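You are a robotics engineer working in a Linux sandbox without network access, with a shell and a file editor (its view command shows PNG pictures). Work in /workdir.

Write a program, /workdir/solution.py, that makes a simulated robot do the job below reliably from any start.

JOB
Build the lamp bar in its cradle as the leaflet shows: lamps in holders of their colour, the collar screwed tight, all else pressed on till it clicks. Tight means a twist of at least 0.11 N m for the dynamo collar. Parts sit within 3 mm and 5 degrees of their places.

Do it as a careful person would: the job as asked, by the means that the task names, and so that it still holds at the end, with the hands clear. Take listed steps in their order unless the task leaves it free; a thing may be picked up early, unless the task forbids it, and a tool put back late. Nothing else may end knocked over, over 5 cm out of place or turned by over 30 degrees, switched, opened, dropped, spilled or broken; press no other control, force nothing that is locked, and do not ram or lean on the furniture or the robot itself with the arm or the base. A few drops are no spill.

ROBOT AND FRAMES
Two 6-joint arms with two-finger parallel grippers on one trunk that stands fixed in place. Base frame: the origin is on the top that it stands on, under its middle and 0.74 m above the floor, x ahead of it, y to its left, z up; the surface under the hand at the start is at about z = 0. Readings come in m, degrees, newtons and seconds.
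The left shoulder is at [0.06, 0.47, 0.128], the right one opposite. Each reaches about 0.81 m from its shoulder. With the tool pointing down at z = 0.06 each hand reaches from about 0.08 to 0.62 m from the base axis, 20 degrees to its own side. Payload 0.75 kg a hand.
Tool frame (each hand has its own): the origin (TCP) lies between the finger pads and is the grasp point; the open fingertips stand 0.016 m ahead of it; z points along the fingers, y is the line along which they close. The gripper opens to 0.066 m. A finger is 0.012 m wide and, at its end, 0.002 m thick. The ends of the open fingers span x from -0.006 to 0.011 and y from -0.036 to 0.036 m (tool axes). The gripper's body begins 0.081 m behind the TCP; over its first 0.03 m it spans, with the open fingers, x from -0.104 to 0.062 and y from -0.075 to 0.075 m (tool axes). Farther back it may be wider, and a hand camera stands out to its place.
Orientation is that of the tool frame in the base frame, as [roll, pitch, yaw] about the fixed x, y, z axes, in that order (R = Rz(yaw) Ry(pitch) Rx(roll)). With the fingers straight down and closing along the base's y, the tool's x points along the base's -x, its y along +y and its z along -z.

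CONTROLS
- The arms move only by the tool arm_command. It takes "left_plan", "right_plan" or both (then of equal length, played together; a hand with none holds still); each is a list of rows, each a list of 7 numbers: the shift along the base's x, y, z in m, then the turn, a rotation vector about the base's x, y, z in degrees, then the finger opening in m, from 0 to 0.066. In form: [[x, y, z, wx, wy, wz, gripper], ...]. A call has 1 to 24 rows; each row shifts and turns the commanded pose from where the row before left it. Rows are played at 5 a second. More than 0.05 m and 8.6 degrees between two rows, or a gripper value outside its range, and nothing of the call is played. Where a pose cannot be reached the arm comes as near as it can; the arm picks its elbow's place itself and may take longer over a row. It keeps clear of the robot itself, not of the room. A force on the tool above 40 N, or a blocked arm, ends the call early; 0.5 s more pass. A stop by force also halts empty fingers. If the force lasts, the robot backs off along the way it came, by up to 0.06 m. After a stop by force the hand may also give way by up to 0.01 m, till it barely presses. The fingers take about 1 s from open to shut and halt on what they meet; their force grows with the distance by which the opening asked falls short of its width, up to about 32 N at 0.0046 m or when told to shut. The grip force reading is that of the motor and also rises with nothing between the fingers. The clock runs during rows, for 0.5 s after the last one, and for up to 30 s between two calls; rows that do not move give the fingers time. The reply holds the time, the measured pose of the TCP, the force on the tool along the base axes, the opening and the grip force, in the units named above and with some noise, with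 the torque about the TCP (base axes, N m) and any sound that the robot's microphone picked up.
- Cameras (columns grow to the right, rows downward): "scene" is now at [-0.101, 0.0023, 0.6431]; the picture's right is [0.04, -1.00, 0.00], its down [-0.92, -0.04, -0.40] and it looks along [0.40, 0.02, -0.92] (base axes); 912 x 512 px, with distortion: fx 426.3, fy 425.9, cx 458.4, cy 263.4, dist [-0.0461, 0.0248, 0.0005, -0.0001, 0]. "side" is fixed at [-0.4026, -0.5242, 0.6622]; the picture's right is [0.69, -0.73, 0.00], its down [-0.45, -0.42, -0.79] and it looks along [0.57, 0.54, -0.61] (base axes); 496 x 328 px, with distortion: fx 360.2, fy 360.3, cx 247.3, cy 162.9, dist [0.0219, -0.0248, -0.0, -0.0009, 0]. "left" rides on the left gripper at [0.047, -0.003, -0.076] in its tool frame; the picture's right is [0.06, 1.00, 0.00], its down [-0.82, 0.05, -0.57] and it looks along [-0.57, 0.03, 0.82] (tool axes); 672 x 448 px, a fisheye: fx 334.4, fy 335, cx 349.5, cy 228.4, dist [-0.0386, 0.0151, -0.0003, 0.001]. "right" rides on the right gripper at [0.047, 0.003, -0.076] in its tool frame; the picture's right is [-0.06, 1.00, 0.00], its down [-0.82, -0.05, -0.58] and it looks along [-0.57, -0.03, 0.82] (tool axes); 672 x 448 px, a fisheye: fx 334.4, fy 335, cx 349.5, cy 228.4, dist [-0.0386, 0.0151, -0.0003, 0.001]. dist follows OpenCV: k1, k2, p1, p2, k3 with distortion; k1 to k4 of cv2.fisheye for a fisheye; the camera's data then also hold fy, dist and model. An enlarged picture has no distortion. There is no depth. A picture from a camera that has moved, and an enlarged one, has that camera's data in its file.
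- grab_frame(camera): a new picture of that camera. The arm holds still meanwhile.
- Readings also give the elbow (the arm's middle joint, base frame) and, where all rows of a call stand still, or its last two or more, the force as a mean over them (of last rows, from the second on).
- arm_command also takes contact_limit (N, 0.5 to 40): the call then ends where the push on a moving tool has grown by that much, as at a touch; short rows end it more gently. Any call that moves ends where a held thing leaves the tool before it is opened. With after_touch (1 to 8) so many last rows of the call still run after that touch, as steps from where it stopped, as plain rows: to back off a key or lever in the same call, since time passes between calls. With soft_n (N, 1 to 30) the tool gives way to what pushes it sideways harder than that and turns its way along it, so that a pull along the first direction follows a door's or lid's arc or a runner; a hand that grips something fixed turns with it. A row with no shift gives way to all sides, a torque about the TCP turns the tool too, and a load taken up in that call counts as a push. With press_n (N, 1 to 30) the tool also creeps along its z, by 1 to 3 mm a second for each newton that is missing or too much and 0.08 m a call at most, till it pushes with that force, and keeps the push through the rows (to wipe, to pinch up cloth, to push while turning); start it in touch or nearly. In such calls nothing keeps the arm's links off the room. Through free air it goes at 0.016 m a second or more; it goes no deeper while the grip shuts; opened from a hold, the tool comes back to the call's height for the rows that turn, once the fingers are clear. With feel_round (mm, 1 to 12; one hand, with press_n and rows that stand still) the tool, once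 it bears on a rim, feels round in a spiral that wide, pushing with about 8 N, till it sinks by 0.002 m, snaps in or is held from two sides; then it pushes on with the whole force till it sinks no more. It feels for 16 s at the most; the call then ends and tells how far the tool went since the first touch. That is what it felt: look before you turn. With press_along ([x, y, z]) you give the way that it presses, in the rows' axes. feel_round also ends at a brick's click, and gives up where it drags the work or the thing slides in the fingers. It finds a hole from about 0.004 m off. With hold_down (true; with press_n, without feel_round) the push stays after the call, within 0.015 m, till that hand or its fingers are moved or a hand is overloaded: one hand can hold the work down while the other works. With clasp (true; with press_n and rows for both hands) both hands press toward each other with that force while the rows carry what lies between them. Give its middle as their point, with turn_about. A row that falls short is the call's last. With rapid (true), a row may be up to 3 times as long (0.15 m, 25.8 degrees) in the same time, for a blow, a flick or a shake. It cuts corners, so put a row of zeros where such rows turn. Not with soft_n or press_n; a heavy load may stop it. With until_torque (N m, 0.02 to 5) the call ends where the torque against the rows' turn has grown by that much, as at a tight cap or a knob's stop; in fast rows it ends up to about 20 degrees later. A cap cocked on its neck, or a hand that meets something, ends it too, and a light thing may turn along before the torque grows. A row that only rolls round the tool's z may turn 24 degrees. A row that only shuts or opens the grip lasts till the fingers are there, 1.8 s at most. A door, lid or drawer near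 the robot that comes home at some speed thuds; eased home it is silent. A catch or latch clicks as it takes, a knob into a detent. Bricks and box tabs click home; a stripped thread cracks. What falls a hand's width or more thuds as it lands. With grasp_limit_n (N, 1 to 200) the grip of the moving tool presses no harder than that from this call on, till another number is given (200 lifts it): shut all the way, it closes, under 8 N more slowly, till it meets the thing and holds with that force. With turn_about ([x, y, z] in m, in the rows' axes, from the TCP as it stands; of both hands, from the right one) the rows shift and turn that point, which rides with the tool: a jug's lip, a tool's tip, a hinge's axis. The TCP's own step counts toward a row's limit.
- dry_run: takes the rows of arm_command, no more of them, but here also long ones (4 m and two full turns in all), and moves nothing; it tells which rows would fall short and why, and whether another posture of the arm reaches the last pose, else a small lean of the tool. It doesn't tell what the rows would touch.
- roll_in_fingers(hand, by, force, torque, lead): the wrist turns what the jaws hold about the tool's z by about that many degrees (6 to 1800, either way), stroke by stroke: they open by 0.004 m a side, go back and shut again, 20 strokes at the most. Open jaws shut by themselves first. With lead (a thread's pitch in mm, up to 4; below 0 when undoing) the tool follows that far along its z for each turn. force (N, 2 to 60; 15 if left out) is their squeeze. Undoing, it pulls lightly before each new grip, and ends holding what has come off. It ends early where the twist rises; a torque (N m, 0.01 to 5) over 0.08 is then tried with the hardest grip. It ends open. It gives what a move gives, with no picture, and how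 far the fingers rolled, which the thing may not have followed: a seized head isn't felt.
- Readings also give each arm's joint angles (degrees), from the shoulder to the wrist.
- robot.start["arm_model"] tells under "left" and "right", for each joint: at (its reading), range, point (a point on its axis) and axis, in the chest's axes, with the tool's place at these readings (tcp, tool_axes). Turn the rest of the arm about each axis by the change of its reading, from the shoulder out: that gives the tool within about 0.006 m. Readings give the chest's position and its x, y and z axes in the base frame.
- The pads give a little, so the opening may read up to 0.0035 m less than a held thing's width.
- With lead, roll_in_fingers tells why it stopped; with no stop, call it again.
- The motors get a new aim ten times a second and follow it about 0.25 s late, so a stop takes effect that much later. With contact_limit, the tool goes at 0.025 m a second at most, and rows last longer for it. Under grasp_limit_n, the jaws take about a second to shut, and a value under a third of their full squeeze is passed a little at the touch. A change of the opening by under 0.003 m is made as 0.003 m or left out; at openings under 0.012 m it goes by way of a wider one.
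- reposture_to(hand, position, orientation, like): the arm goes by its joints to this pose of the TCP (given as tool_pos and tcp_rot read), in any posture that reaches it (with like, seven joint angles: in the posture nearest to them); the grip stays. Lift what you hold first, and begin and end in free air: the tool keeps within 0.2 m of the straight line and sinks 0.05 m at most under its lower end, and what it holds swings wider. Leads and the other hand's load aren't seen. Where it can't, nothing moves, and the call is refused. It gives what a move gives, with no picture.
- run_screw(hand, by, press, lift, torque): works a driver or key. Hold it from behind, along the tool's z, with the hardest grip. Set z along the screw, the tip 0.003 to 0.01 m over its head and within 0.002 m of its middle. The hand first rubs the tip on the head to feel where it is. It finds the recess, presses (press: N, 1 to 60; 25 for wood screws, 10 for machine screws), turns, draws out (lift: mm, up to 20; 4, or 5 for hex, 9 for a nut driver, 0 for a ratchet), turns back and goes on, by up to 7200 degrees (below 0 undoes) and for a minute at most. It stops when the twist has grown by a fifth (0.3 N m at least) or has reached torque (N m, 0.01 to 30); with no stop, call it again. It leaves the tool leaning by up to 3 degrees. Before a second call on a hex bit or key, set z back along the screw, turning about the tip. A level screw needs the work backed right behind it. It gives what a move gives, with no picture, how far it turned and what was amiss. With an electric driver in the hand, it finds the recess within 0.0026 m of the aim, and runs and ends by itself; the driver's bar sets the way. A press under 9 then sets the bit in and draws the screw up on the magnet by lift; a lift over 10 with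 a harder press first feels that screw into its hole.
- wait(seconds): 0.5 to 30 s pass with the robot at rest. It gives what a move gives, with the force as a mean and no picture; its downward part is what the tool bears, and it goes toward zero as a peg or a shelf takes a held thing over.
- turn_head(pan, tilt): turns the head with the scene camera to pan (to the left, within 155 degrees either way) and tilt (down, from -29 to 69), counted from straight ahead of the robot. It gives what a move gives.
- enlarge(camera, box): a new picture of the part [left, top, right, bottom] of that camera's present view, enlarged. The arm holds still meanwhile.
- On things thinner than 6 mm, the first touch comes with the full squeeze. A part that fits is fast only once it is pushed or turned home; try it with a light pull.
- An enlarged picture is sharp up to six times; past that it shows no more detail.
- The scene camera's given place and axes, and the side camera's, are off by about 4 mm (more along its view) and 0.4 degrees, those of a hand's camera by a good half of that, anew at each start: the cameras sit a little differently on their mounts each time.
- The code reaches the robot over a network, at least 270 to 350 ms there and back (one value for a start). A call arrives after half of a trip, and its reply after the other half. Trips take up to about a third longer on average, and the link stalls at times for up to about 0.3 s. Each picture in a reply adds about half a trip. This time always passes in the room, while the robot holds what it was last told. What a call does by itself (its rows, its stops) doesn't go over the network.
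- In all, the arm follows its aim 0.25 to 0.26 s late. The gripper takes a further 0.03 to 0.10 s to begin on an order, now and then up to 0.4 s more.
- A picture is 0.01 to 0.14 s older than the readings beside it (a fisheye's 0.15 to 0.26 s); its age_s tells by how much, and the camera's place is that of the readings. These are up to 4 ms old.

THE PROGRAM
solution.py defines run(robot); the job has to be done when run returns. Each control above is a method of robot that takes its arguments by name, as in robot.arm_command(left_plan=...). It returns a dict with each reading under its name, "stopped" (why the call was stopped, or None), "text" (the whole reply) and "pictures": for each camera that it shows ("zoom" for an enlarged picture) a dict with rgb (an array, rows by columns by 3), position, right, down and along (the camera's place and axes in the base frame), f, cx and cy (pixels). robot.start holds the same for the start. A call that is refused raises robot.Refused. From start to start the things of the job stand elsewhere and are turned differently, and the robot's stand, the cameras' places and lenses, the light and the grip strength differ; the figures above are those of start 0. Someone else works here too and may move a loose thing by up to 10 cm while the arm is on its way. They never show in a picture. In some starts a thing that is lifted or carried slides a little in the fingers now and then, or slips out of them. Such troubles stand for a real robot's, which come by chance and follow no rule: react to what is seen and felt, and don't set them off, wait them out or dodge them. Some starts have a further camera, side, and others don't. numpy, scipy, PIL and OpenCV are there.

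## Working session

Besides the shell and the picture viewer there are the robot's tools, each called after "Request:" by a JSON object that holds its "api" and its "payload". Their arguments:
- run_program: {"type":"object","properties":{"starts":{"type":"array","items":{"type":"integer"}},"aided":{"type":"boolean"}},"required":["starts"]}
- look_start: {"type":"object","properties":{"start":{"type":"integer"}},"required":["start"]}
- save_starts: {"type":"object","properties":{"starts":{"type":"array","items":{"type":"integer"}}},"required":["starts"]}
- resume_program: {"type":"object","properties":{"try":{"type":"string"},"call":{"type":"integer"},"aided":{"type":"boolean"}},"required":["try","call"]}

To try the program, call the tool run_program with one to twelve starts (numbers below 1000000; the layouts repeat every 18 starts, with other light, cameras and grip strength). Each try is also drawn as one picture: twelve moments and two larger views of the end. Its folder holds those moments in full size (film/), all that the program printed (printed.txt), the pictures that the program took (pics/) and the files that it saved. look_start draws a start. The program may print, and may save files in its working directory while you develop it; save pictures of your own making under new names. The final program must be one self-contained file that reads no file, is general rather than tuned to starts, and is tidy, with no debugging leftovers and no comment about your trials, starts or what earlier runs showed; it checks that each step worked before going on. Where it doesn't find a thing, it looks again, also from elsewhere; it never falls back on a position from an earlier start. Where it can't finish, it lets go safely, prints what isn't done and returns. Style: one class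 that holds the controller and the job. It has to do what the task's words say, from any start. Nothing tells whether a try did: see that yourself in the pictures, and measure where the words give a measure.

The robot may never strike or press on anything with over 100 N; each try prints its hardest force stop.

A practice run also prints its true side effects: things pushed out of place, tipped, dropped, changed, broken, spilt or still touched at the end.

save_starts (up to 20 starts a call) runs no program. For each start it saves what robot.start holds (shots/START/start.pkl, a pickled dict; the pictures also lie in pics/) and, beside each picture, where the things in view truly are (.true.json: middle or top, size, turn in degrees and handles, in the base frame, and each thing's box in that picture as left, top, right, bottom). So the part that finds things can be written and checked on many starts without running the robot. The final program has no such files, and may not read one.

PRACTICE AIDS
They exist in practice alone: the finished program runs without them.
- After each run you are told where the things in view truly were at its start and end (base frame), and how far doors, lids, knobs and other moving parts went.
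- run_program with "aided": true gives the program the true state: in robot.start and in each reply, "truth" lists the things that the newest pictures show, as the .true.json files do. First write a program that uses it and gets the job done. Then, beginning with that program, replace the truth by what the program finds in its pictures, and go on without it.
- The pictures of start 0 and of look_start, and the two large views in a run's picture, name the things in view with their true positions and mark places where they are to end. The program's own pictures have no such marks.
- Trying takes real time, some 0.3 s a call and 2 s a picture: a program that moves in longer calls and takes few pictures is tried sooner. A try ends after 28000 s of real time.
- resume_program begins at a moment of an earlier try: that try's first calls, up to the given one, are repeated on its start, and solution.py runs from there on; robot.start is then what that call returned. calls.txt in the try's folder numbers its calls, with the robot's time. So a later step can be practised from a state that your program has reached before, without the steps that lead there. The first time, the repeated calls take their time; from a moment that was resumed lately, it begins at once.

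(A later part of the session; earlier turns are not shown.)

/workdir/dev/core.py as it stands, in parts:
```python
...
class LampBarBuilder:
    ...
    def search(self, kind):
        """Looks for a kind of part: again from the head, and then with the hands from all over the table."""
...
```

```bash
cd /workdir/runs; grep -a -h "inseat" 046_start*/trace.txt | python -c "
import sys,re,collections
d=collections.defaultdict(list)
for l in sys.stdin:
    k=re.search(r'scene (.*?) \[',l).group(1).split()[-1]; d[k].append(float(l.split()[-1]))
for k,v in d.items(): print(k,' '.join('%.2f'%x for x in sorted(set(round(x*20)/20 for x in v))))
"; sed -n '1567,1780p' 046_start106/trace.txt | grep -v -E " lower| seat \[| bear| withdraw| board| bring| hold| try| missing" | cut -c1-120 | head -60; sed -n '610,705p' 046_start103/trace.txt | grep -v -E " lower| seat \[| bear| withdraw| board| bring| try| missing" | cut -c1-120 | head -30
```

```text
dynamo 0.35 0.40
collar 0.30 1.00 1.05 1.45
lamp 0.85 0.90 0.95 1.00 1.05 1.10 1.15
lens 0.25 0.30 0.35 0.40 0.45 0.50 0.55 0.80 1.20
propeller 0.30 0.35 0.45 0.50 0.55 0.65 0.70 0.80 0.85 1.05 1.50 1.55
cap 0.35 0.40 0.45 0.50 0.55
blinker 0.65 0.80
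lens: TEST DROP at [212. 148.  80.]
  #506 inseat scene lens [-0.1  0.1  4.8 -4.9 -5.9 -0. ] 0.4
  #507 found scene lens [0. 0. 0. 0. 0. 0.] 1.3 [39.77 58.16  8.83]
  #508 found scene lens [0. 0. 0. 0. 0. 0.] 0.93 [ 140.17 -408.88   12.38]
  4330 == lens [39.8 58.2  8.8] left 2.917 lean 75 cam top 16  [112.7   2.3  12.3]
  #509 sight left lens [-3.8 -0.3  1.1  0.  -0.  -4.4] 1.07
  4383 down [ -2.9  -2.8 -30.4] [ 0.4 -0.5  2.5]
  4385 shut 0.0 [ -3.   -3.2 -31.4]
lens: the lens is not between the fingers as it should be
  #510 inseat scene lens [-0.2  0.1  5.  -4.5 -6.2 -0. ] 0.39
  #511 found scene lens [0. 0. 0. 0. 0. 0.] 1.03 [46.51 65.58 12.23]
  #512 found scene lens [0. 0. 0. 0. 0. 0.] 0.89 [ 140.36 -409.13   12.35]
  4393 == lens [268.7 154.9  15.9] left 3.424 lean 75 cam side 9  [114.  161.9  12.3]
  #513 sight left lens [ 1.  -1.2  0.6 -8.9 -1.  -2.8] 1.56
  4436 == lens [270.6 154.   13.5] left 2.966 lean 60 cam side 5  False
  #514 sight left lens [ 0.2  0.1  0.3  0.2  0.  -0.1] 1.46
  4466 down [-0.1  0.8 -0.1] [0.6 0.6 1.4]
  4469 shut 23.4 [-0.2  0.3 -0.2]
  4497 seated [ 0.6 -0.3  0.5 -0.3 -0.1  0.1] 1
CHECKPOINT s12 2572
  cpu 1315
  4499 == lens [271.8  34.2  12.4] right 3.311 lean 52 cam side 5  False
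  #519 sight right lens [ 0.9  2.2 -1.2 14.2  3.8  0.1] 1.51
  4520 == lens [272.7  36.2  16.1] right 2.995 lean 60 cam side 9  False
  #520 sight right lens [ 0.5 -1.3  0.1 -8.6 -2.3  2.4] 1.42
  4532 == lens [272.4  34.9  13.2] right 2.528 lean 52 cam side 9  False
  #521 sight right lens [0.1 0.  0.2 0.1 0.  0.3] 1.42
  4547 down [-0.4 -0.  -1.3] [ 0.3 -0.2  1.3]
  4549 shut 23.8 [-0.3  0.3 -0.9]
  4580 seated [ 0.1  0.5 -0.3  0.4  0.3  0. ] 1
CHECKPOINT s13 2606
  cpu 1348
  4582 == lens [273.2  60.6  14.4] left 3.93 lean 60 cam top 16  [ 112.2 -117.5   12.3]
  #526 sight left lens [ -2.7  -1.5   4.8 -75.6  10.5 -54.4] 1.42
  4609 == lens [36.7 57.2  9.9] left 3.483 lean 105 cam side 16  [113.2 -82.1  12.3]
  #527 sight left lens [  6.2   6.9  -4.3 -53.9 -22.8 127.2] 0.69
lens: the lens is not where it was
  #528 inseat scene lens [ 0.3 -0.1  4.4  2.7  0.1  0. ] 0.31
  #529 found scene lens [0. 0. 0. 0. 0. 0.] 1.22 [34.89 61.14  2.31]
  #530 found scene lens [0. 0. 0. 0. 0. 0.] 0.88 [210.65  17.89  34.39]
  #531 found scene lens [0. 0. 0. 0. 0. 0.] 0.93 [ 140.19 -408.89   12.41]
  4658 == lens [34.9 61.1  2.3] right 3.794 lean 25 cam side 16  False
  #532 sight right lens [  -0.5   -2.5   -8.5 -118.3   -3.3  -90.1] 1.08
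  4693 == lens [20.3 52.3 12.5] right 4.701 lean 60 cam side 5  False
  #533 sight right lens [ 0.   2.1  0.3 -0.   0.   6.3] 1.05
  4716 down [-0.3 -0.5  1.3] [ 0.1 -2.   1. ]
  4718 shut 23.4 [-0.  -0.1  0.1]
lens: the lens does not go into its seat
  #558 inseat scene lens [ 0.6  0.6  4.5  4.5 -4.  -0. ] 0.28
  #559 found scene lens [0. 0. 0. 0. 0. 0.] 1.26 [ 387.1  -312.93   12.1 ]
  #560 found scene lens [0. 0. 0. 0. 0. 0.] 0.85 [ 134.29 -424.38   12.13]
  4916 == lens [ 387.1 -312.9   12.1] right 1.22 lean 52 cam side 16  False
  #561 sight right lens [  -1.5    4.7    7.1  107.6  -38.3 -110.3] 1.2
  4936 == lens [ 369.9 -297.4    0.1] right 0.719 lean 0 cam side 16  False
  #562 sight right lens [ 9.5 -1.5  1.3  0.   0.   0. ] 0.96
lens: the lens is not where it was
  #563 inseat scene lens [ 0.7  1.   4.3  8.3 -5.4  0. ] 0.34
  #564 found scene lens [0. 0. 0. 0. 0. 0.] 1.25 [ 386.86 -312.55   12.37]
  #565 found scene lens [0. 0. 0. 0. 0. 0.] 0.87 [ 135.91 -416.55   12.22]
  4951 == lens [ 386.9 -312.6   12.4] right 0.922 lean 52 cam side 16  False
cap: TEST DROP at [237. -24. 138.]
  #150 inseat scene cap [-0.1  0.4 -1.6  1.2  0.4  0. ] 0.39
  #151 found scene cap [0. 0. 0. 0. 0. 0.] 1.27 [284.59 -35.57  25.06]
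  1831 == cap [284.6 -35.6  25.1] right 5.984 lean 135 cam side 16  [117.3 171.8   9. ]
  #152 sight right cap [ 1.9 -1.1 -6.6 -5.2 14.2  0.6] 1.82
  1858 == cap [288.4 -36.   19.4] right 5.042 lean 135 cam side 16  [117.3 171.8   9. ]
  #153 sight right cap [-1.6  0.8 -1.2  4.5 18.7 -0.7] 1.71
  1868 == cap [289.5 -35.9  18.7] right 5.618 lean 135 cam side 16  [117.3 171.8   9. ]
  #154 sight right cap [ 0.6 -0.5 -0.9  4.   2.8  0.1] 1.78
  1880 down [ 0.6 -0.5 -2.6] [3.3 3.1 5.8]
  1882 shut 16.8 [ 0.5 -0.9 -2.8]
  1898 == cap [117.6 172.6   9. ] left 1.766 lean 60 cam side 16  False
  #155 sight left cap [   1.5   -4.2    0.2 -120.8   39.4 -127.1] 1.89
  1913 down [-0.1 -1.  -0.1] [ 1.  -1.   1.6]
  1915 shut 0.0 [ 0.9 -0.6 -0.1]
cap: the cap is not between the fingers as it should be
  #156 inseat scene cap [-0.1  0.4 -1.9  1.3 -1.2  0. ] 0.46
  1925 == cap [124.5 184.8   9.2] left 2.297 lean 60 cam side 16  False
  #157 sight left cap [-3.1 -0.5  0.6 -0.1  0.  -0.3] 1.78
  1948 down [ 1.5  0.4 -0.3] [-0.8 -0.6  1.6]
  1951 shut 16.7 [ 1.1  0.5 -0.5]
  #160 hold left cap [ 2.5  2.1  0.6 -0.3  0.2 -0. ] [-0.05  0.08  0.  ]
  #164 hold left cap [-1.9 -1.1 -0.1 -0.9  0.1  0. ] [ 0.23 -0.41 -0.  ]
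  #168 hold left cap [-1.3 -0.7 -0.  -1.3  0.4  0. ] [-0.14  0.24  0.  ]
  #172 hold left cap [-0.2 -0.4  0.2  0.3 -0.6 -0. ] [-0.35  0.61  0.02]
  #176 hold left cap [0.6 0.4 0.1 0.1 1.5 0. ] [ 0.03 -0.04 -0.  ]
  #180 hold left cap [-0.  -0.2  0.5 -0.  -1.  -0. ] [ 0.03 -0.06 -0.  ]
cap: the cap does not go into its seat
```

```bash
cd /workdir; ls; cat dev/build.sh; wc -l dev/p*.py; cat dev/final.py
```

```text
dev
dev_bak_031
dev_bak_040
pics
runs
shots
solution.py
solution_045.py
start0
cd /workdir/dev; cat p[0-9]_*.py > core.py
   229 dev/p1_geo.py
   210 dev/p2_shapes.py
   299 dev/p3_vision.py
   281 dev/p4_control.py
   397 dev/p5_seeing.py
   216 dev/p6_plan.py
   504 dev/p7_job.py
    11 dev/plot.py
     9 dev/pop.py
    45 dev/prof.py
  2201 total
"""Writes the self-contained program: core.py without its trace calls."""
import ast,sys
src=open('/workdir/dev/core.py').read(); L=src.split('\n'); drop=set()
for n in ast.walk(ast.parse(src)):
    if isinstance(n,ast.Expr) and 'self.trace(' in ast.unparse(n): drop|=set(range(n.lineno-1,n.end_lineno))
    if isinstance(n,ast.FunctionDef) and n.name=='trace': drop|=set(range(n.lineno-2,n.end_lineno))
out='\n'.join(l for i,l in enumerate(L) if i not in drop); compile(out,'s','exec')
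assert 'trace' not in out
open(sys.argv[1],'w').write(out)
for i,l in enumerate(out.split('\n')):
    if len(l)>120: print('long',i+1,len(l),l.strip()[:70])
```

```bash
cd /workdir/dev; cat p7_job.py
```

```text
    # ------------------------------------------------------------ handling a part

    def held_pose(self):
        return self.tool(self.held.hand) @ self.held.in_hand

    def relax(self, hand):
        """Puts the motors' aim where the arm stands, so that it presses on nothing."""
        joints = self.joints(hand)
        self.drive(hand, [joints - joint_give(joints)[0]], pace=0.4)
        self.strain[hand] = 0

    def rise(self, hand, height=HOVER):
        self.line(hand, above(self.tool(hand), height))

    def lower(self, hand, goal, heights, point=np.zeros(3), tolerance=0.9 * MM):
        """Comes down toward a pose, pausing at heights above it till a point of the tool is over its place.

        Tells whether the way was free.
        """
        for height in heights:
            for attempt in range(5):
                stage, push = above(goal, height + 1.5 * MM * (attempt == 0)), self.reply[hand + "_force"][2]
                stopped = self.line(hand, stage, pace=0.4)
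                miss = self.miss(hand, stage, point)
                self.trace("lower", height / MM, miss / MM, self.reply[hand + "_force"])
                if stopped or (miss[2] < -2 * MM and self.reply[hand + "_force"][2] > max(push, 2) + 3):
                    return False
                if norm(miss[:2]) < tolerance * (1 + 0.2 * attempt) and miss[2] > -4 * MM:
                    break
        return True

    def sight(self, hand, part):
        """Where the hand's camera sees a part that is expected below it."""
        thing = PARTS[part.kind]
        spot = middle_of(thing, part.pose)
        view = self.look(hand, spot, 3 * thing.radius + 0.01)
        for other, pose in self.surroundings(without=part):
            hide(view.free, view, other, pose, within=norm(spot - view.pose[:3, 3]) - thing.radius)
        pose, merit = self.refit(view, part.kind, part.pose, 3 * MM, 1500)
        for propped, enough, gain in (False, 1.5, 0.05), (True, 1.3 * self.may_lean(thing, pose), 0.15):
            if merit < enough:
                other = self.match(view, middle_of(thing, pose), part.kind, propped)[1]
                other, other_merit = self.refit(view, part.kind, other, 2 * MM, 600)
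                if other_merit > merit + gain:
                    pose, merit = other, other_merit
        self.trace("sight", view, part.kind, pose, part.pose, merit)
        if merit < 1.0:
            self.loose.remove(part)
            raise Trouble(f"the {part.kind} is not where it was")
        return pose

    def take(self, part, pick):
        """Takes hold of a part; or, if it lies otherwise than the pick supposes, only notes how it lies."""
        hand, kind, width = pick.hand, part.kind, self.pinch_width(part.kind, pick.grasp)
        for other in SIDE.keys() - {hand}:
            self.park(other)
        self.opening[hand] = pick.opening
        self.travel(hand, self.posture(hand, above(part.pose @ pick.grasp, HOVER), pick.posture))
        before, part.pose = part.pose, self.sight(hand, part)
        goal = (part.pose if kind in ("blinker", "propeller") else aligned(before, part.pose)) @ pick.grasp
        shift = middle_of(PARTS[kind], part.pose) - middle_of(PARTS[kind], before)
        if norm(shift) > 8 * MM or norm(difference(before @ pick.grasp, goal)[3:]) > 8 * DEG:
            return False
        heights = [0.012, 0.005] if kind == "propeller" else [0.012]
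        if not self.lower(hand, goal, heights, tolerance=min(1.5 * MM, (pick.opening - width) / 5)):
            raise Trouble(f"something is in the way of the {kind}")
        self.line(hand, goal, pace=0.25)
        if norm(self.miss(hand, goal)[:2]) > 2.2 * MM > abs(self.miss(hand, goal)[2]):
            self.line(hand, goal, pace=0.25)
        self.trace("down", self.miss(hand, goal) / MM, self.reply[hand + "_force"])
        self.relax(hand)
        shut, tool = self.grip(hand, 0), self.tool(hand)
        self.trace("shut", shut / MM, self.miss(hand, goal) / MM)
        if abs(shut + 1.2 * MM - width) > 2.5 * MM:
            self.grip(hand, pick.opening)
            raise Trouble(f"the {kind} is not between the fingers as it should be")
        slip = frame((inverse(goal) @ tool)[:3, 3] * [1, 0, 1])
        self.loose.remove(part)
        self.held = SimpleNamespace(hand=hand, kind=kind, in_hand=inverse(goal @ slip) @ part.pose, width=shut,
                                    origin=(part.pose, pick.posture))
        return True

    def check_grip(self):
        held = self.held
        if self.reply[held.hand + "_gripper_width"] < held.width / 2:
            self.held = None
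            raise Trouble(f"the {held.kind} slipped out of the fingers")

    def show_pins(self):
        """Turns the held part's pins toward the head's camera and measures how they are turned about its axis."""
        held, eye = self.held, self.wide["scene"].pose[:3, 3]
        spot = self.seat(0, 200)[:3, 3] + [0.02, -0.12 * SIDE[held.hand], 0]
        poses = (frame(spot) @ turned(EZ, bearing(spot - eye)) @ turned(EY, np.arccos(unit(spot - eye)[2]))
                 @ np.array([frame(turn=35 * DEG * way) @ turned(EZ, roll * DEG)
                             for way in circle(8) for roll in range(0, 360, 30)]))
        postures = self.postures(held.hand, poses @ inverse(held.in_hand)).reshape(-1, 6)
        postures = postures[joint_room(postures) > 5 * DEG]
        postures = postures[self.clearance(held.hand, postures, 0.03, self.surroundings()) > 0.02]
        for posture in sorted(postures, key=lambda joints: norm(joints - self.joints(held.hand)))[:15:5]:
            self.travel(held.hand, posture)
            self.check_grip()
            pose = self.held_pose()
            view = self.look("scene", pose[:3, 3], 0.06)
            roll, match = pin_roll(view, pose)
            self.trace("pins", view, held.kind, pose @ turned(EZ, roll), pose, roll / DEG, match)
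            if match > 0.6:
                held.in_hand = held.in_hand @ turned(EZ, roll)
                return
        raise Trouble("the pins are not to be seen")

    def loosen(self):
        """Stops pressing and opens the fingers a little."""
        self.relax(self.held.hand)
        self.grip(self.held.hand, self.held.width + 0.008)

    def let_go(self):
        """Lifts the hand off the held part."""
        hand = self.held.hand
        if not self.opening[hand]:
            self.loosen()
        self.held = None
        self.rise(hand)

    def put_down(self, rest, posture):
        """Lays the held part down in a resting pose, and gives the pose in which it is left."""
        hand, tool = self.held.hand, rest @ inverse(self.held.in_hand)
        self.travel(hand, self.posture(hand, above(tool, HOVER), posture))
        self.check_grip()
        self.lower(hand, tool, [0.006], tolerance=3 * MM)
        self.push(rest, [1])
        left = shifted(rest, (self.held_pose() - rest)[:3, 3] * [1, 1, 0])
        self.let_go()
        return left

    # ------------------------------------------------------------ fitting a part

    def locate_seat(self, view, seat, spread):
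        """How far off a view shows a seat, going by the board and all that stands on it nearby."""
        bar, view = self.furniture["bar"], self.without_held(view)
        thing = self.built_up([part for part in self.fitted if norm(part.pose[:2, 3] - seat[:2, 3]) < 0.1])

        def sightings(steps):
            return [(view, inverse(view.pose) @ moved(seat, steps) @ inverse(seat) @ bar, thing)]

        steps, _, share = fit_edges(sightings, np.multiply(spread, [MM] * 3 + [DEG] * 3), (8, 6, 4, 3, 2, 2))
        self.trace("seat", view, thing, moved(seat, steps) @ inverse(seat) @ bar, seat, steps / ([MM] * 3 + [DEG] * 3), share)
        return steps[:3] * (share > 0.2)

    def measure_hold(self, seat):
        """Measures, with the hand's camera and the head's, how the held part sits in the fingers.

        Gives the shift from where the arm's readings put the seat to where it is seen.
        """
        held, thing = self.held, PARTS[self.held.kind]
        tool, pose, width = self.tool(held.hand), self.held_pose(), np.clip(2.5 * thing.radius, 0.07, 0.12)
        close, far = [self.look(camera, middle_of(thing, pose), width, held=True) for camera in (held.hand, "scene")]
        offset = self.locate_seat(self.look(held.hand), seat, [1.2, 1.2, 1.2, 0.5, 0.5, 0.5])
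        far.pose = shifted(far.pose, offset - self.locate_seat(far, seat, [0.8, 0.6, 0.2, 0.02, 0.02, 0.2]))
        far.slack = MM * tool[:3, 1]
        found = locate_held([close, far], held.kind, pose, tool)
        held.in_hand = inverse(tool) @ found
        aside = lay_on_edges([far], thing, found, doubts([1.7 * far.slack]), (5, 4, 3, 2))[0]
        self.trace("hold", close, held.kind, found, pose, (aside - found)[:3, 3] / MM)
        self.trace("hold2", far, held.kind, aside, pose, offset)
        return offset - (aside - found)[:3, 3]

    def bring(self, seat):
        """Holds the part over its seat; gives the pose that it is to have there, by this arm's readings."""
        held = self.held
        for _ in range(3):
            before = held.in_hand
            costs, places, postures = self.fits(held.kind, held.hand, inverse(before), seat, self.surroundings(), -MM)
            best = np.argmin(costs + 0.1 * norm(postures - self.joints(held.hand)))
            self.trace("bring", costs[best], postures[best] / DEG)
            if not np.isfinite(costs[best]):
                break
            hover = above(places[best] @ inverse(before), (STAGES[held.kind][0] + 11) * MM)
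            self.travel(held.hand, self.posture(held.hand, hover, postures[best]))
            self.check_grip()
            offset = self.measure_hold(seat)
            change = difference(before, held.in_hand)
            if norm(change[:3]) < 5 * MM and norm(change[3:]) < 6 * DEG:
                return shifted(places[best], offset)
        raise Trouble(f"the {held.kind} cannot be fitted as it is held")

    def bear(self, goal, force):
        """Aims the held part at a pose and pushes it straight down with a force."""
        hand, in_hand = self.held.hand, self.held.in_hand
        strain = joint_loads(hand, self.joints(hand), in_hand[:3, 3], -force * EZ) / STIFFNESS
        self.line(hand, goal @ inverse(in_hand), pace=0.15, strain=strain)
        self.trace("bear", force, self.held_pose()[2, 3] / MM, difference(goal, self.held_pose()) / ([MM] * 3 + [DEG] * 3),
                   self.reply[hand + "_force"], self.reply[hand + "_gripper_width"] / MM, self.clicks[self.station])
        self.check_grip()

    def height_over(self, place):
        return self.held_pose()[2, 3] - place[2, 3]

    def clicked(self):
        """Whether the part at hand has snapped in, and so has anything beneath it that came undone."""
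        return self.clicks[self.station] > 0

    def push(self, place, forces):
        """Pushes the held part toward its place with each force till it sinks no more, or till it clicks."""
        for force in forces:
            for _ in range(12):
                height = self.height_over(place)
                if self.clicked() or height < -5 * MM:
                    return
                self.bear(shifted(place, max(height - 4 * MM, -2 * MM) * EZ), force)
                if self.height_over(place) > height - 2 * MM:
                    break

    def enter(self, place):
        """Lowers the held part, pushing harder only while it sinks; tells whether it has found its way in."""
        held = self.held
        self.lower(held.hand, place @ inverse(held.in_hand), np.array(STAGES[held.kind]) * MM, held.in_hand[:3, 3])
        for force in 1, 4, 8:
            height = self.height_over(place)
            self.push(place, [force])
            if self.clicked() or self.height_over(place) < CATCH[held.kind] * MM:
                return True
            if self.height_over(place) > height - 0.3 * MM:
                break
        self.relax(held.hand)
        return self.height_over(place) < CATCH[held.kind] * MM

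    def regrip(self, place):
        """Shuts the fingers on a part in its seat again; higher up, if they had slid down it."""
        hand = self.held.hand
        if self.height_over(place) < 2 * MM:
            self.rise(hand, 3.5 * MM - self.height_over(place))
        self.grip(hand, 0)
        self.trace("ease", self.reply[hand + "_gripper_width"] / MM, self.height_over(place) / MM)
        self.check_grip()

    def rock(self, place):
        """Rocks the held part each way under a hard push, going on in a way as long as that lets it sink."""
        closing = self.tool(self.held.hand)[:3, 1]
        for axis, sign in product([closing, np.cross(EZ, closing), EZ], (1, -1)):
            for _ in range(3):
                height, rocked = self.height_over(place), moved(place, np.append(np.zeros(3), sign * 3 * DEG * axis))
                self.push(rocked, [27])
                if self.height_over(place) > height - 0.4 * MM:
                    break
                place = rocked

    def press_home(self, place):
        """Pushes ever harder, and late also rocks the part; tells whether it has clicked and stays so, let go.

        Between pushes the part is gripped afresh, so that it can straighten.
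        """
        limits = [32, 32, 32] if self.held.kind == "propeller" else [17, 23, 32, 32]
        for attempt, limit in enumerate(limits):
            self.push(place, [force for force in (7, 12, 17, 23, 29, 32) if force <= limit])
            if attempt == len(limits) - 2:
                self.rock(place)
            self.loosen()
            if self.clicked():
                return True
            self.regrip(place)
            place = shifted(self.held_pose(), -self.height_over(place) * EZ)
        return False

    def withdraw(self, place):
        """Draws the held part back in small steps; stops, and tells so with False, if the board comes along."""
        hand, thing = self.held.hand, self.built_up(self.fitted)
        points = carry(self.furniture["bar"], np.vstack([solid.rims[:, :3] for solid in thing.solids]))
        points = points[norm(points - place[:3, 3]) < 0.11]
        view, lifted = self.without_held(self.look(hand)), 0
        for _ in range(20):
            start = self.held_pose()
            if self.height_over(place) > (STAGES[self.held.kind][0] + 3) * MM:
                break
            self.rise(hand, 4.5 * MM)
            before, view, step = view, self.without_held(self.look(hand)), (self.held_pose() - start)[:3, 3]
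            lifted += max(followed(before, view, points, step) - 0.1, 0) * step[2]
            self.trace("withdraw", self.height_over(place) / MM, step / MM, lifted / MM)
            if lifted > 2.2 * MM:
                return False
        return True

    def settle(self, place, entered):
        """Presses a part that has entered its seat home, or else takes it out again; tells whether it stays.

        A part that holds fast under the pull is pressed once more and left.
        """
        if entered and (self.held.kind == "collar" or self.press_home(place)):
            return True
        place = shifted(place, (self.held_pose() - place)[:3, 3] * [1, 1, 0])
        for _ in range(2):
            if self.withdraw(place):
                return False
            if self.press_home(place):
                return True
        print(f"{self.held.kind}: it holds fast, but no click was heard")
        return True

    def fit(self, seat):
        """Sets the held part into its seat till it clicks, or the collar onto its thread."""
        held = self.held
        if held.kind == "dynamo":
            self.show_pins()
        for along, across in SEARCH:
            place = self.bring(seat)
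            sight = unit((place[:3, 3] - self.camera_now(held.hand).pose[:3, 3]) * [1, 1, 0])
            trial = shifted(place, (along * sight + across * np.cross(EZ, sight)) * MM)
            self.trace("try", along, across, sight)
            if self.settle(trial, self.enter(trial)):
                self.trace("seated", difference(place, self.held_pose()) / ([MM] * 3 + [DEG] * 3), self.clicks[self.station])
                return
            self.rise(held.hand, 0.008)
            self.check_grip()
            if not self.board_is_level():
                raise Trouble("the board has come up in its cradle")
        raise Trouble(f"the {held.kind} does not go into its seat")

    def roll_collar(self, hand, seat, by):
        """Takes the collar afresh from above and rolls it; tells how many degrees, and whether it got tight."""
        over = self.posture(hand, leaning(seat[:3, 3] + 0.075 * EZ, 0, 0, 0), self.PARKED)
        self.opening[hand] = 0.056
        self.travel(hand, np.append(over[:5], -SIDE[hand] * np.sign(by) * 150 * DEG))
        goal = leaning(seat[:3, 3] + 0.046 * EZ, bearing(self.tool(hand)[:3, 0]), 0, 0)
        self.lower(hand, goal, [0.016, 0], tolerance=1.5 * MM)
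        self.relax(hand)
        reply = self.call("roll_in_fingers", hand=hand, by=by, force=15, torque=COLLAR_TORQUE,
                          lead=COLLAR_PITCH * int(np.sign(by)))
        self.trace("rolled", reply["fingers rolled"], reply["stopped"], self.tool(hand)[:3, 3] / MM, self.clicks[self.station])
        self.aim[hand] = self.joints(hand) - joint_give(self.joints(hand))[0]
        self.opening[hand], tool = FULLY_OPEN, self.tool(hand)
        self.line(hand, shifted(tool, seat[:3, 3] + 0.075 * EZ - tool[:3, 3]))
        return reply["fingers rolled"], "twist" in str(reply["stopped"])

    def screw_tight(self, hand, seat):
        """Screws the collar down till it holds the torque at once; if that comes too soon, it is backed off."""
        total = 0
        for _ in range(14):
            rolled, tight = self.roll_collar(hand, seat, 1440)
            total += rolled
            if tight and rolled < 30:
                self.park(hand)
                if total > 0.75 * COLLAR_THREAD or self.look_in_seat("collar", seat)[0][2, 3] < seat[2, 3] + 3 * MM:
                    return
                total = max(total + self.roll_collar(hand, seat, -400)[0], 0)
        raise Trouble("the collar does not get tight")

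    # ------------------------------------------------------------ the job

    def set_aside(self):
        """Puts the held part down on a free spot, as nearly at rest as its hold allows."""
        held, things = self.held, self.surroundings()
        pick = SimpleNamespace(cost=0, hand=held.hand, grasp=inverse(held.in_hand))
        spots = self.free_spots(held.hand, things)
        for tilt in np.array([0] * (held.kind in STANDING) + [90, 65, 115, 40, 20]) * DEG:
            options = self.put_downs(held.kind, pick, spots, tilt, things)
            if options:
                best = min(options, key=lambda option: option.cost + self.restlessness * self.chance.random())
                return self.put_down(best.rest, best.rest_posture)
        rest = leaning(spots[0], bearing(SHOULDER[held.hand] - spots[0]), 0, 0) @ held.in_hand
        return self.put_down(shifted(rest, -carry(rest, PARTS[held.kind].hull)[:, 2].min() * EZ), self.PARKED)

    def recover(self):
        """Gets back to empty hands and parked arms."""
        for hand in SIDE:
            if self.tool(hand)[2, 3] < 0.13:
                with suppress(Trouble):
                    self.relax(hand)
                    self.rise(hand)
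        for attempt in range(5):
            with suppress(Trouble):
                if self.held:
                    self.check_grip()
                    if attempt == 2:
                        self.put_down(*self.held.origin)
                    else:
                        self.set_aside()
        for hand in SIDE:
            try:
                self.park(hand)
            except Trouble:
                with suppress(Trouble):
                    self.rise(hand, 0.12)
                self.follow(hand, [self.PARKED])

    def start_over(self, kind, seat, trouble):
        """After a trouble: empties the hands and looks at everything again, also into the seat."""
        print(f"{kind}: {trouble}")
        self.restlessness += 0.3
        if self.clicked():
            self.leave_fitted(kind, seat)
        self.recover()
        if self.held:
            raise Trouble(f"the {kind} cannot be put down")
        self.map_workplace()
        if not self.board_is_level():
            raise Trouble("the board has come out of its place in the cradle")
        pose, merit = self.look_in_seat(kind, seat)
        self.loose = [part for part in self.loose if not part.stands_in(seat)]
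        if merit > 1.25 and not self.is_fitted(seat):
            self.loose.append(Part(kind, pose, merit, shows=0))
        self.survey()

    def is_fitted(self, seat):
        return any(np.allclose(part.pose, seat) for part in self.fitted)

    def leave_fitted(self, kind, seat):
        self.fitted.append(Part(kind, seat))
        if kind != "collar":
            self.clicks[self.station] = 0
        if self.held:
            self.let_go()

    def handle(self, part, pick, seat):
        """Carries out a plan: takes a part, and either fits it or puts it down in a better place."""
        self.trace("==", part.kind, part.pose[:3, 3] / MM, pick.hand, pick.cost, "lean", round(np.arccos(np.clip(-pick.grasp[2, 2], -1, 1)) / DEG),
                   "cam", ["side", "top"][int(pick.grasp[2, 0] > 0)], round((pick.opening - self.pinch_width(part.kind, pick.grasp)) / MM),
                   "endwise" * int(abs(pick.grasp[2, 1]) > 0.7), pick.rest is not None and pick.rest[:3, 3] / MM)
        part.failures += 1
        if not self.take(part, pick):
            part.failures -= 0.7
            return
        place = shifted(self.held_pose(), -self.height_over(seat) * EZ)
        if not (part.stands_in(seat) and self.settle(place, self.height_over(seat) < CATCH[part.kind] * MM)):
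            self.rise(pick.hand)
            self.check_grip()
            if pick.rest is not None:
                self.loose.append(Part(part.kind, self.put_down(pick.rest, pick.rest_posture)))
                return
            self.fit(seat)
        self.leave_fitted(part.kind, seat)

    def install(self, kind, seat):
        """Fits a part of a kind in a seat, beginning anew when something goes wrong."""
        self.restlessness = 0
        for _ in range(16):
            if not self.loose_parts(kind):
                self.search(kind)
            try:
                part, pick = self.choose(kind, seat)
                self.handle(part, pick, seat)
            except (Trouble, ValueError) as trouble:
                self.start_over(kind, seat, trouble)
            if self.is_fitted(seat):
                break
        else:
            raise Trouble(f"the {kind} could not be fitted")
        if kind == "collar":
            self.screw_tight(pick.hand, seat)

    def clear_the_way(self):
        """Moves parts away from the bar that would be hard to take once the earlier ones stand on it."""
        bar, seats = self.furniture["bar"], {kind: self.seat(y, z) for step in STEPS for kind, y, z in step}
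        for part in sorted(self.loose, key=lambda part: norm(part.pose[:3, 3] - bar[:3, 3])):
            if part not in self.loose or part.kind == "dynamo" or abs((inverse(bar) @ part.pose)[0, 3]) > 0.12:
                continue
            later = self.fixtures() + [(LEAFLET, self.leaflet)] + self.yet_to_come(part.kind)
            picks = self.picks(part.kind, part.pose, later, to_fit=False)
            overhung = part.kind == "cap" and norm(part.pose[:2, 3] - bar[:2, 3]) < PARTS["propeller"].radius + 0.03
            if overhung or len(picks) < 6 or picks[0].cost > 2.2:
                try:
                    pick = self.plan_move(part.kind, part.pose, seats[part.kind], self.surroundings(without=part))
                    if pick:
                        self.handle(part, pick, seats[part.kind])
                except Trouble as trouble:
                    self.start_over(part.kind, seats[part.kind], trouble)

    def prepare(self):
        """Gets the arms out of the way, finds everything and calibrates the arms."""
        for hand in SIDE:
            self.follow(hand, [self.PARKED])
        for pan, tilt in (0, 63), (0, 54), (20, 63), (-20, 63):
            if not self.furniture:
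                self.call("turn_head", pan=pan, tilt=tilt)
                with suppress(Trouble):
                    self.map_workplace()
        if not self.furniture:
            raise Trouble("the bar is not to be seen")
        self.survey(fallen=False)
        for hand in SIDE:
            self.calibrate_arm(hand)
        self.clear_the_way()

    def build(self):
        todo = [place for step in STEPS for place in step]
        try:
            self.prepare()
            while todo:
                kind, self.station, height = todo[0]
                self.install(kind, self.seat(self.station, height))
                todo.pop(0)
            self.recover()
            if not self.board_is_level():
                raise Trouble("the board does not lie level in its cradle")
            print("The lamp bar is built.")
        except Exception as trouble:
            print(f"Not done: {trouble}. Still to fit: {', '.join(kind for kind, _, _ in todo) or 'nothing'}.")
            if self.furniture:
                self.recover()

    def trace(self, *args):
        pass


def run(robot):
    LampBarBuilder(robot).build()
```

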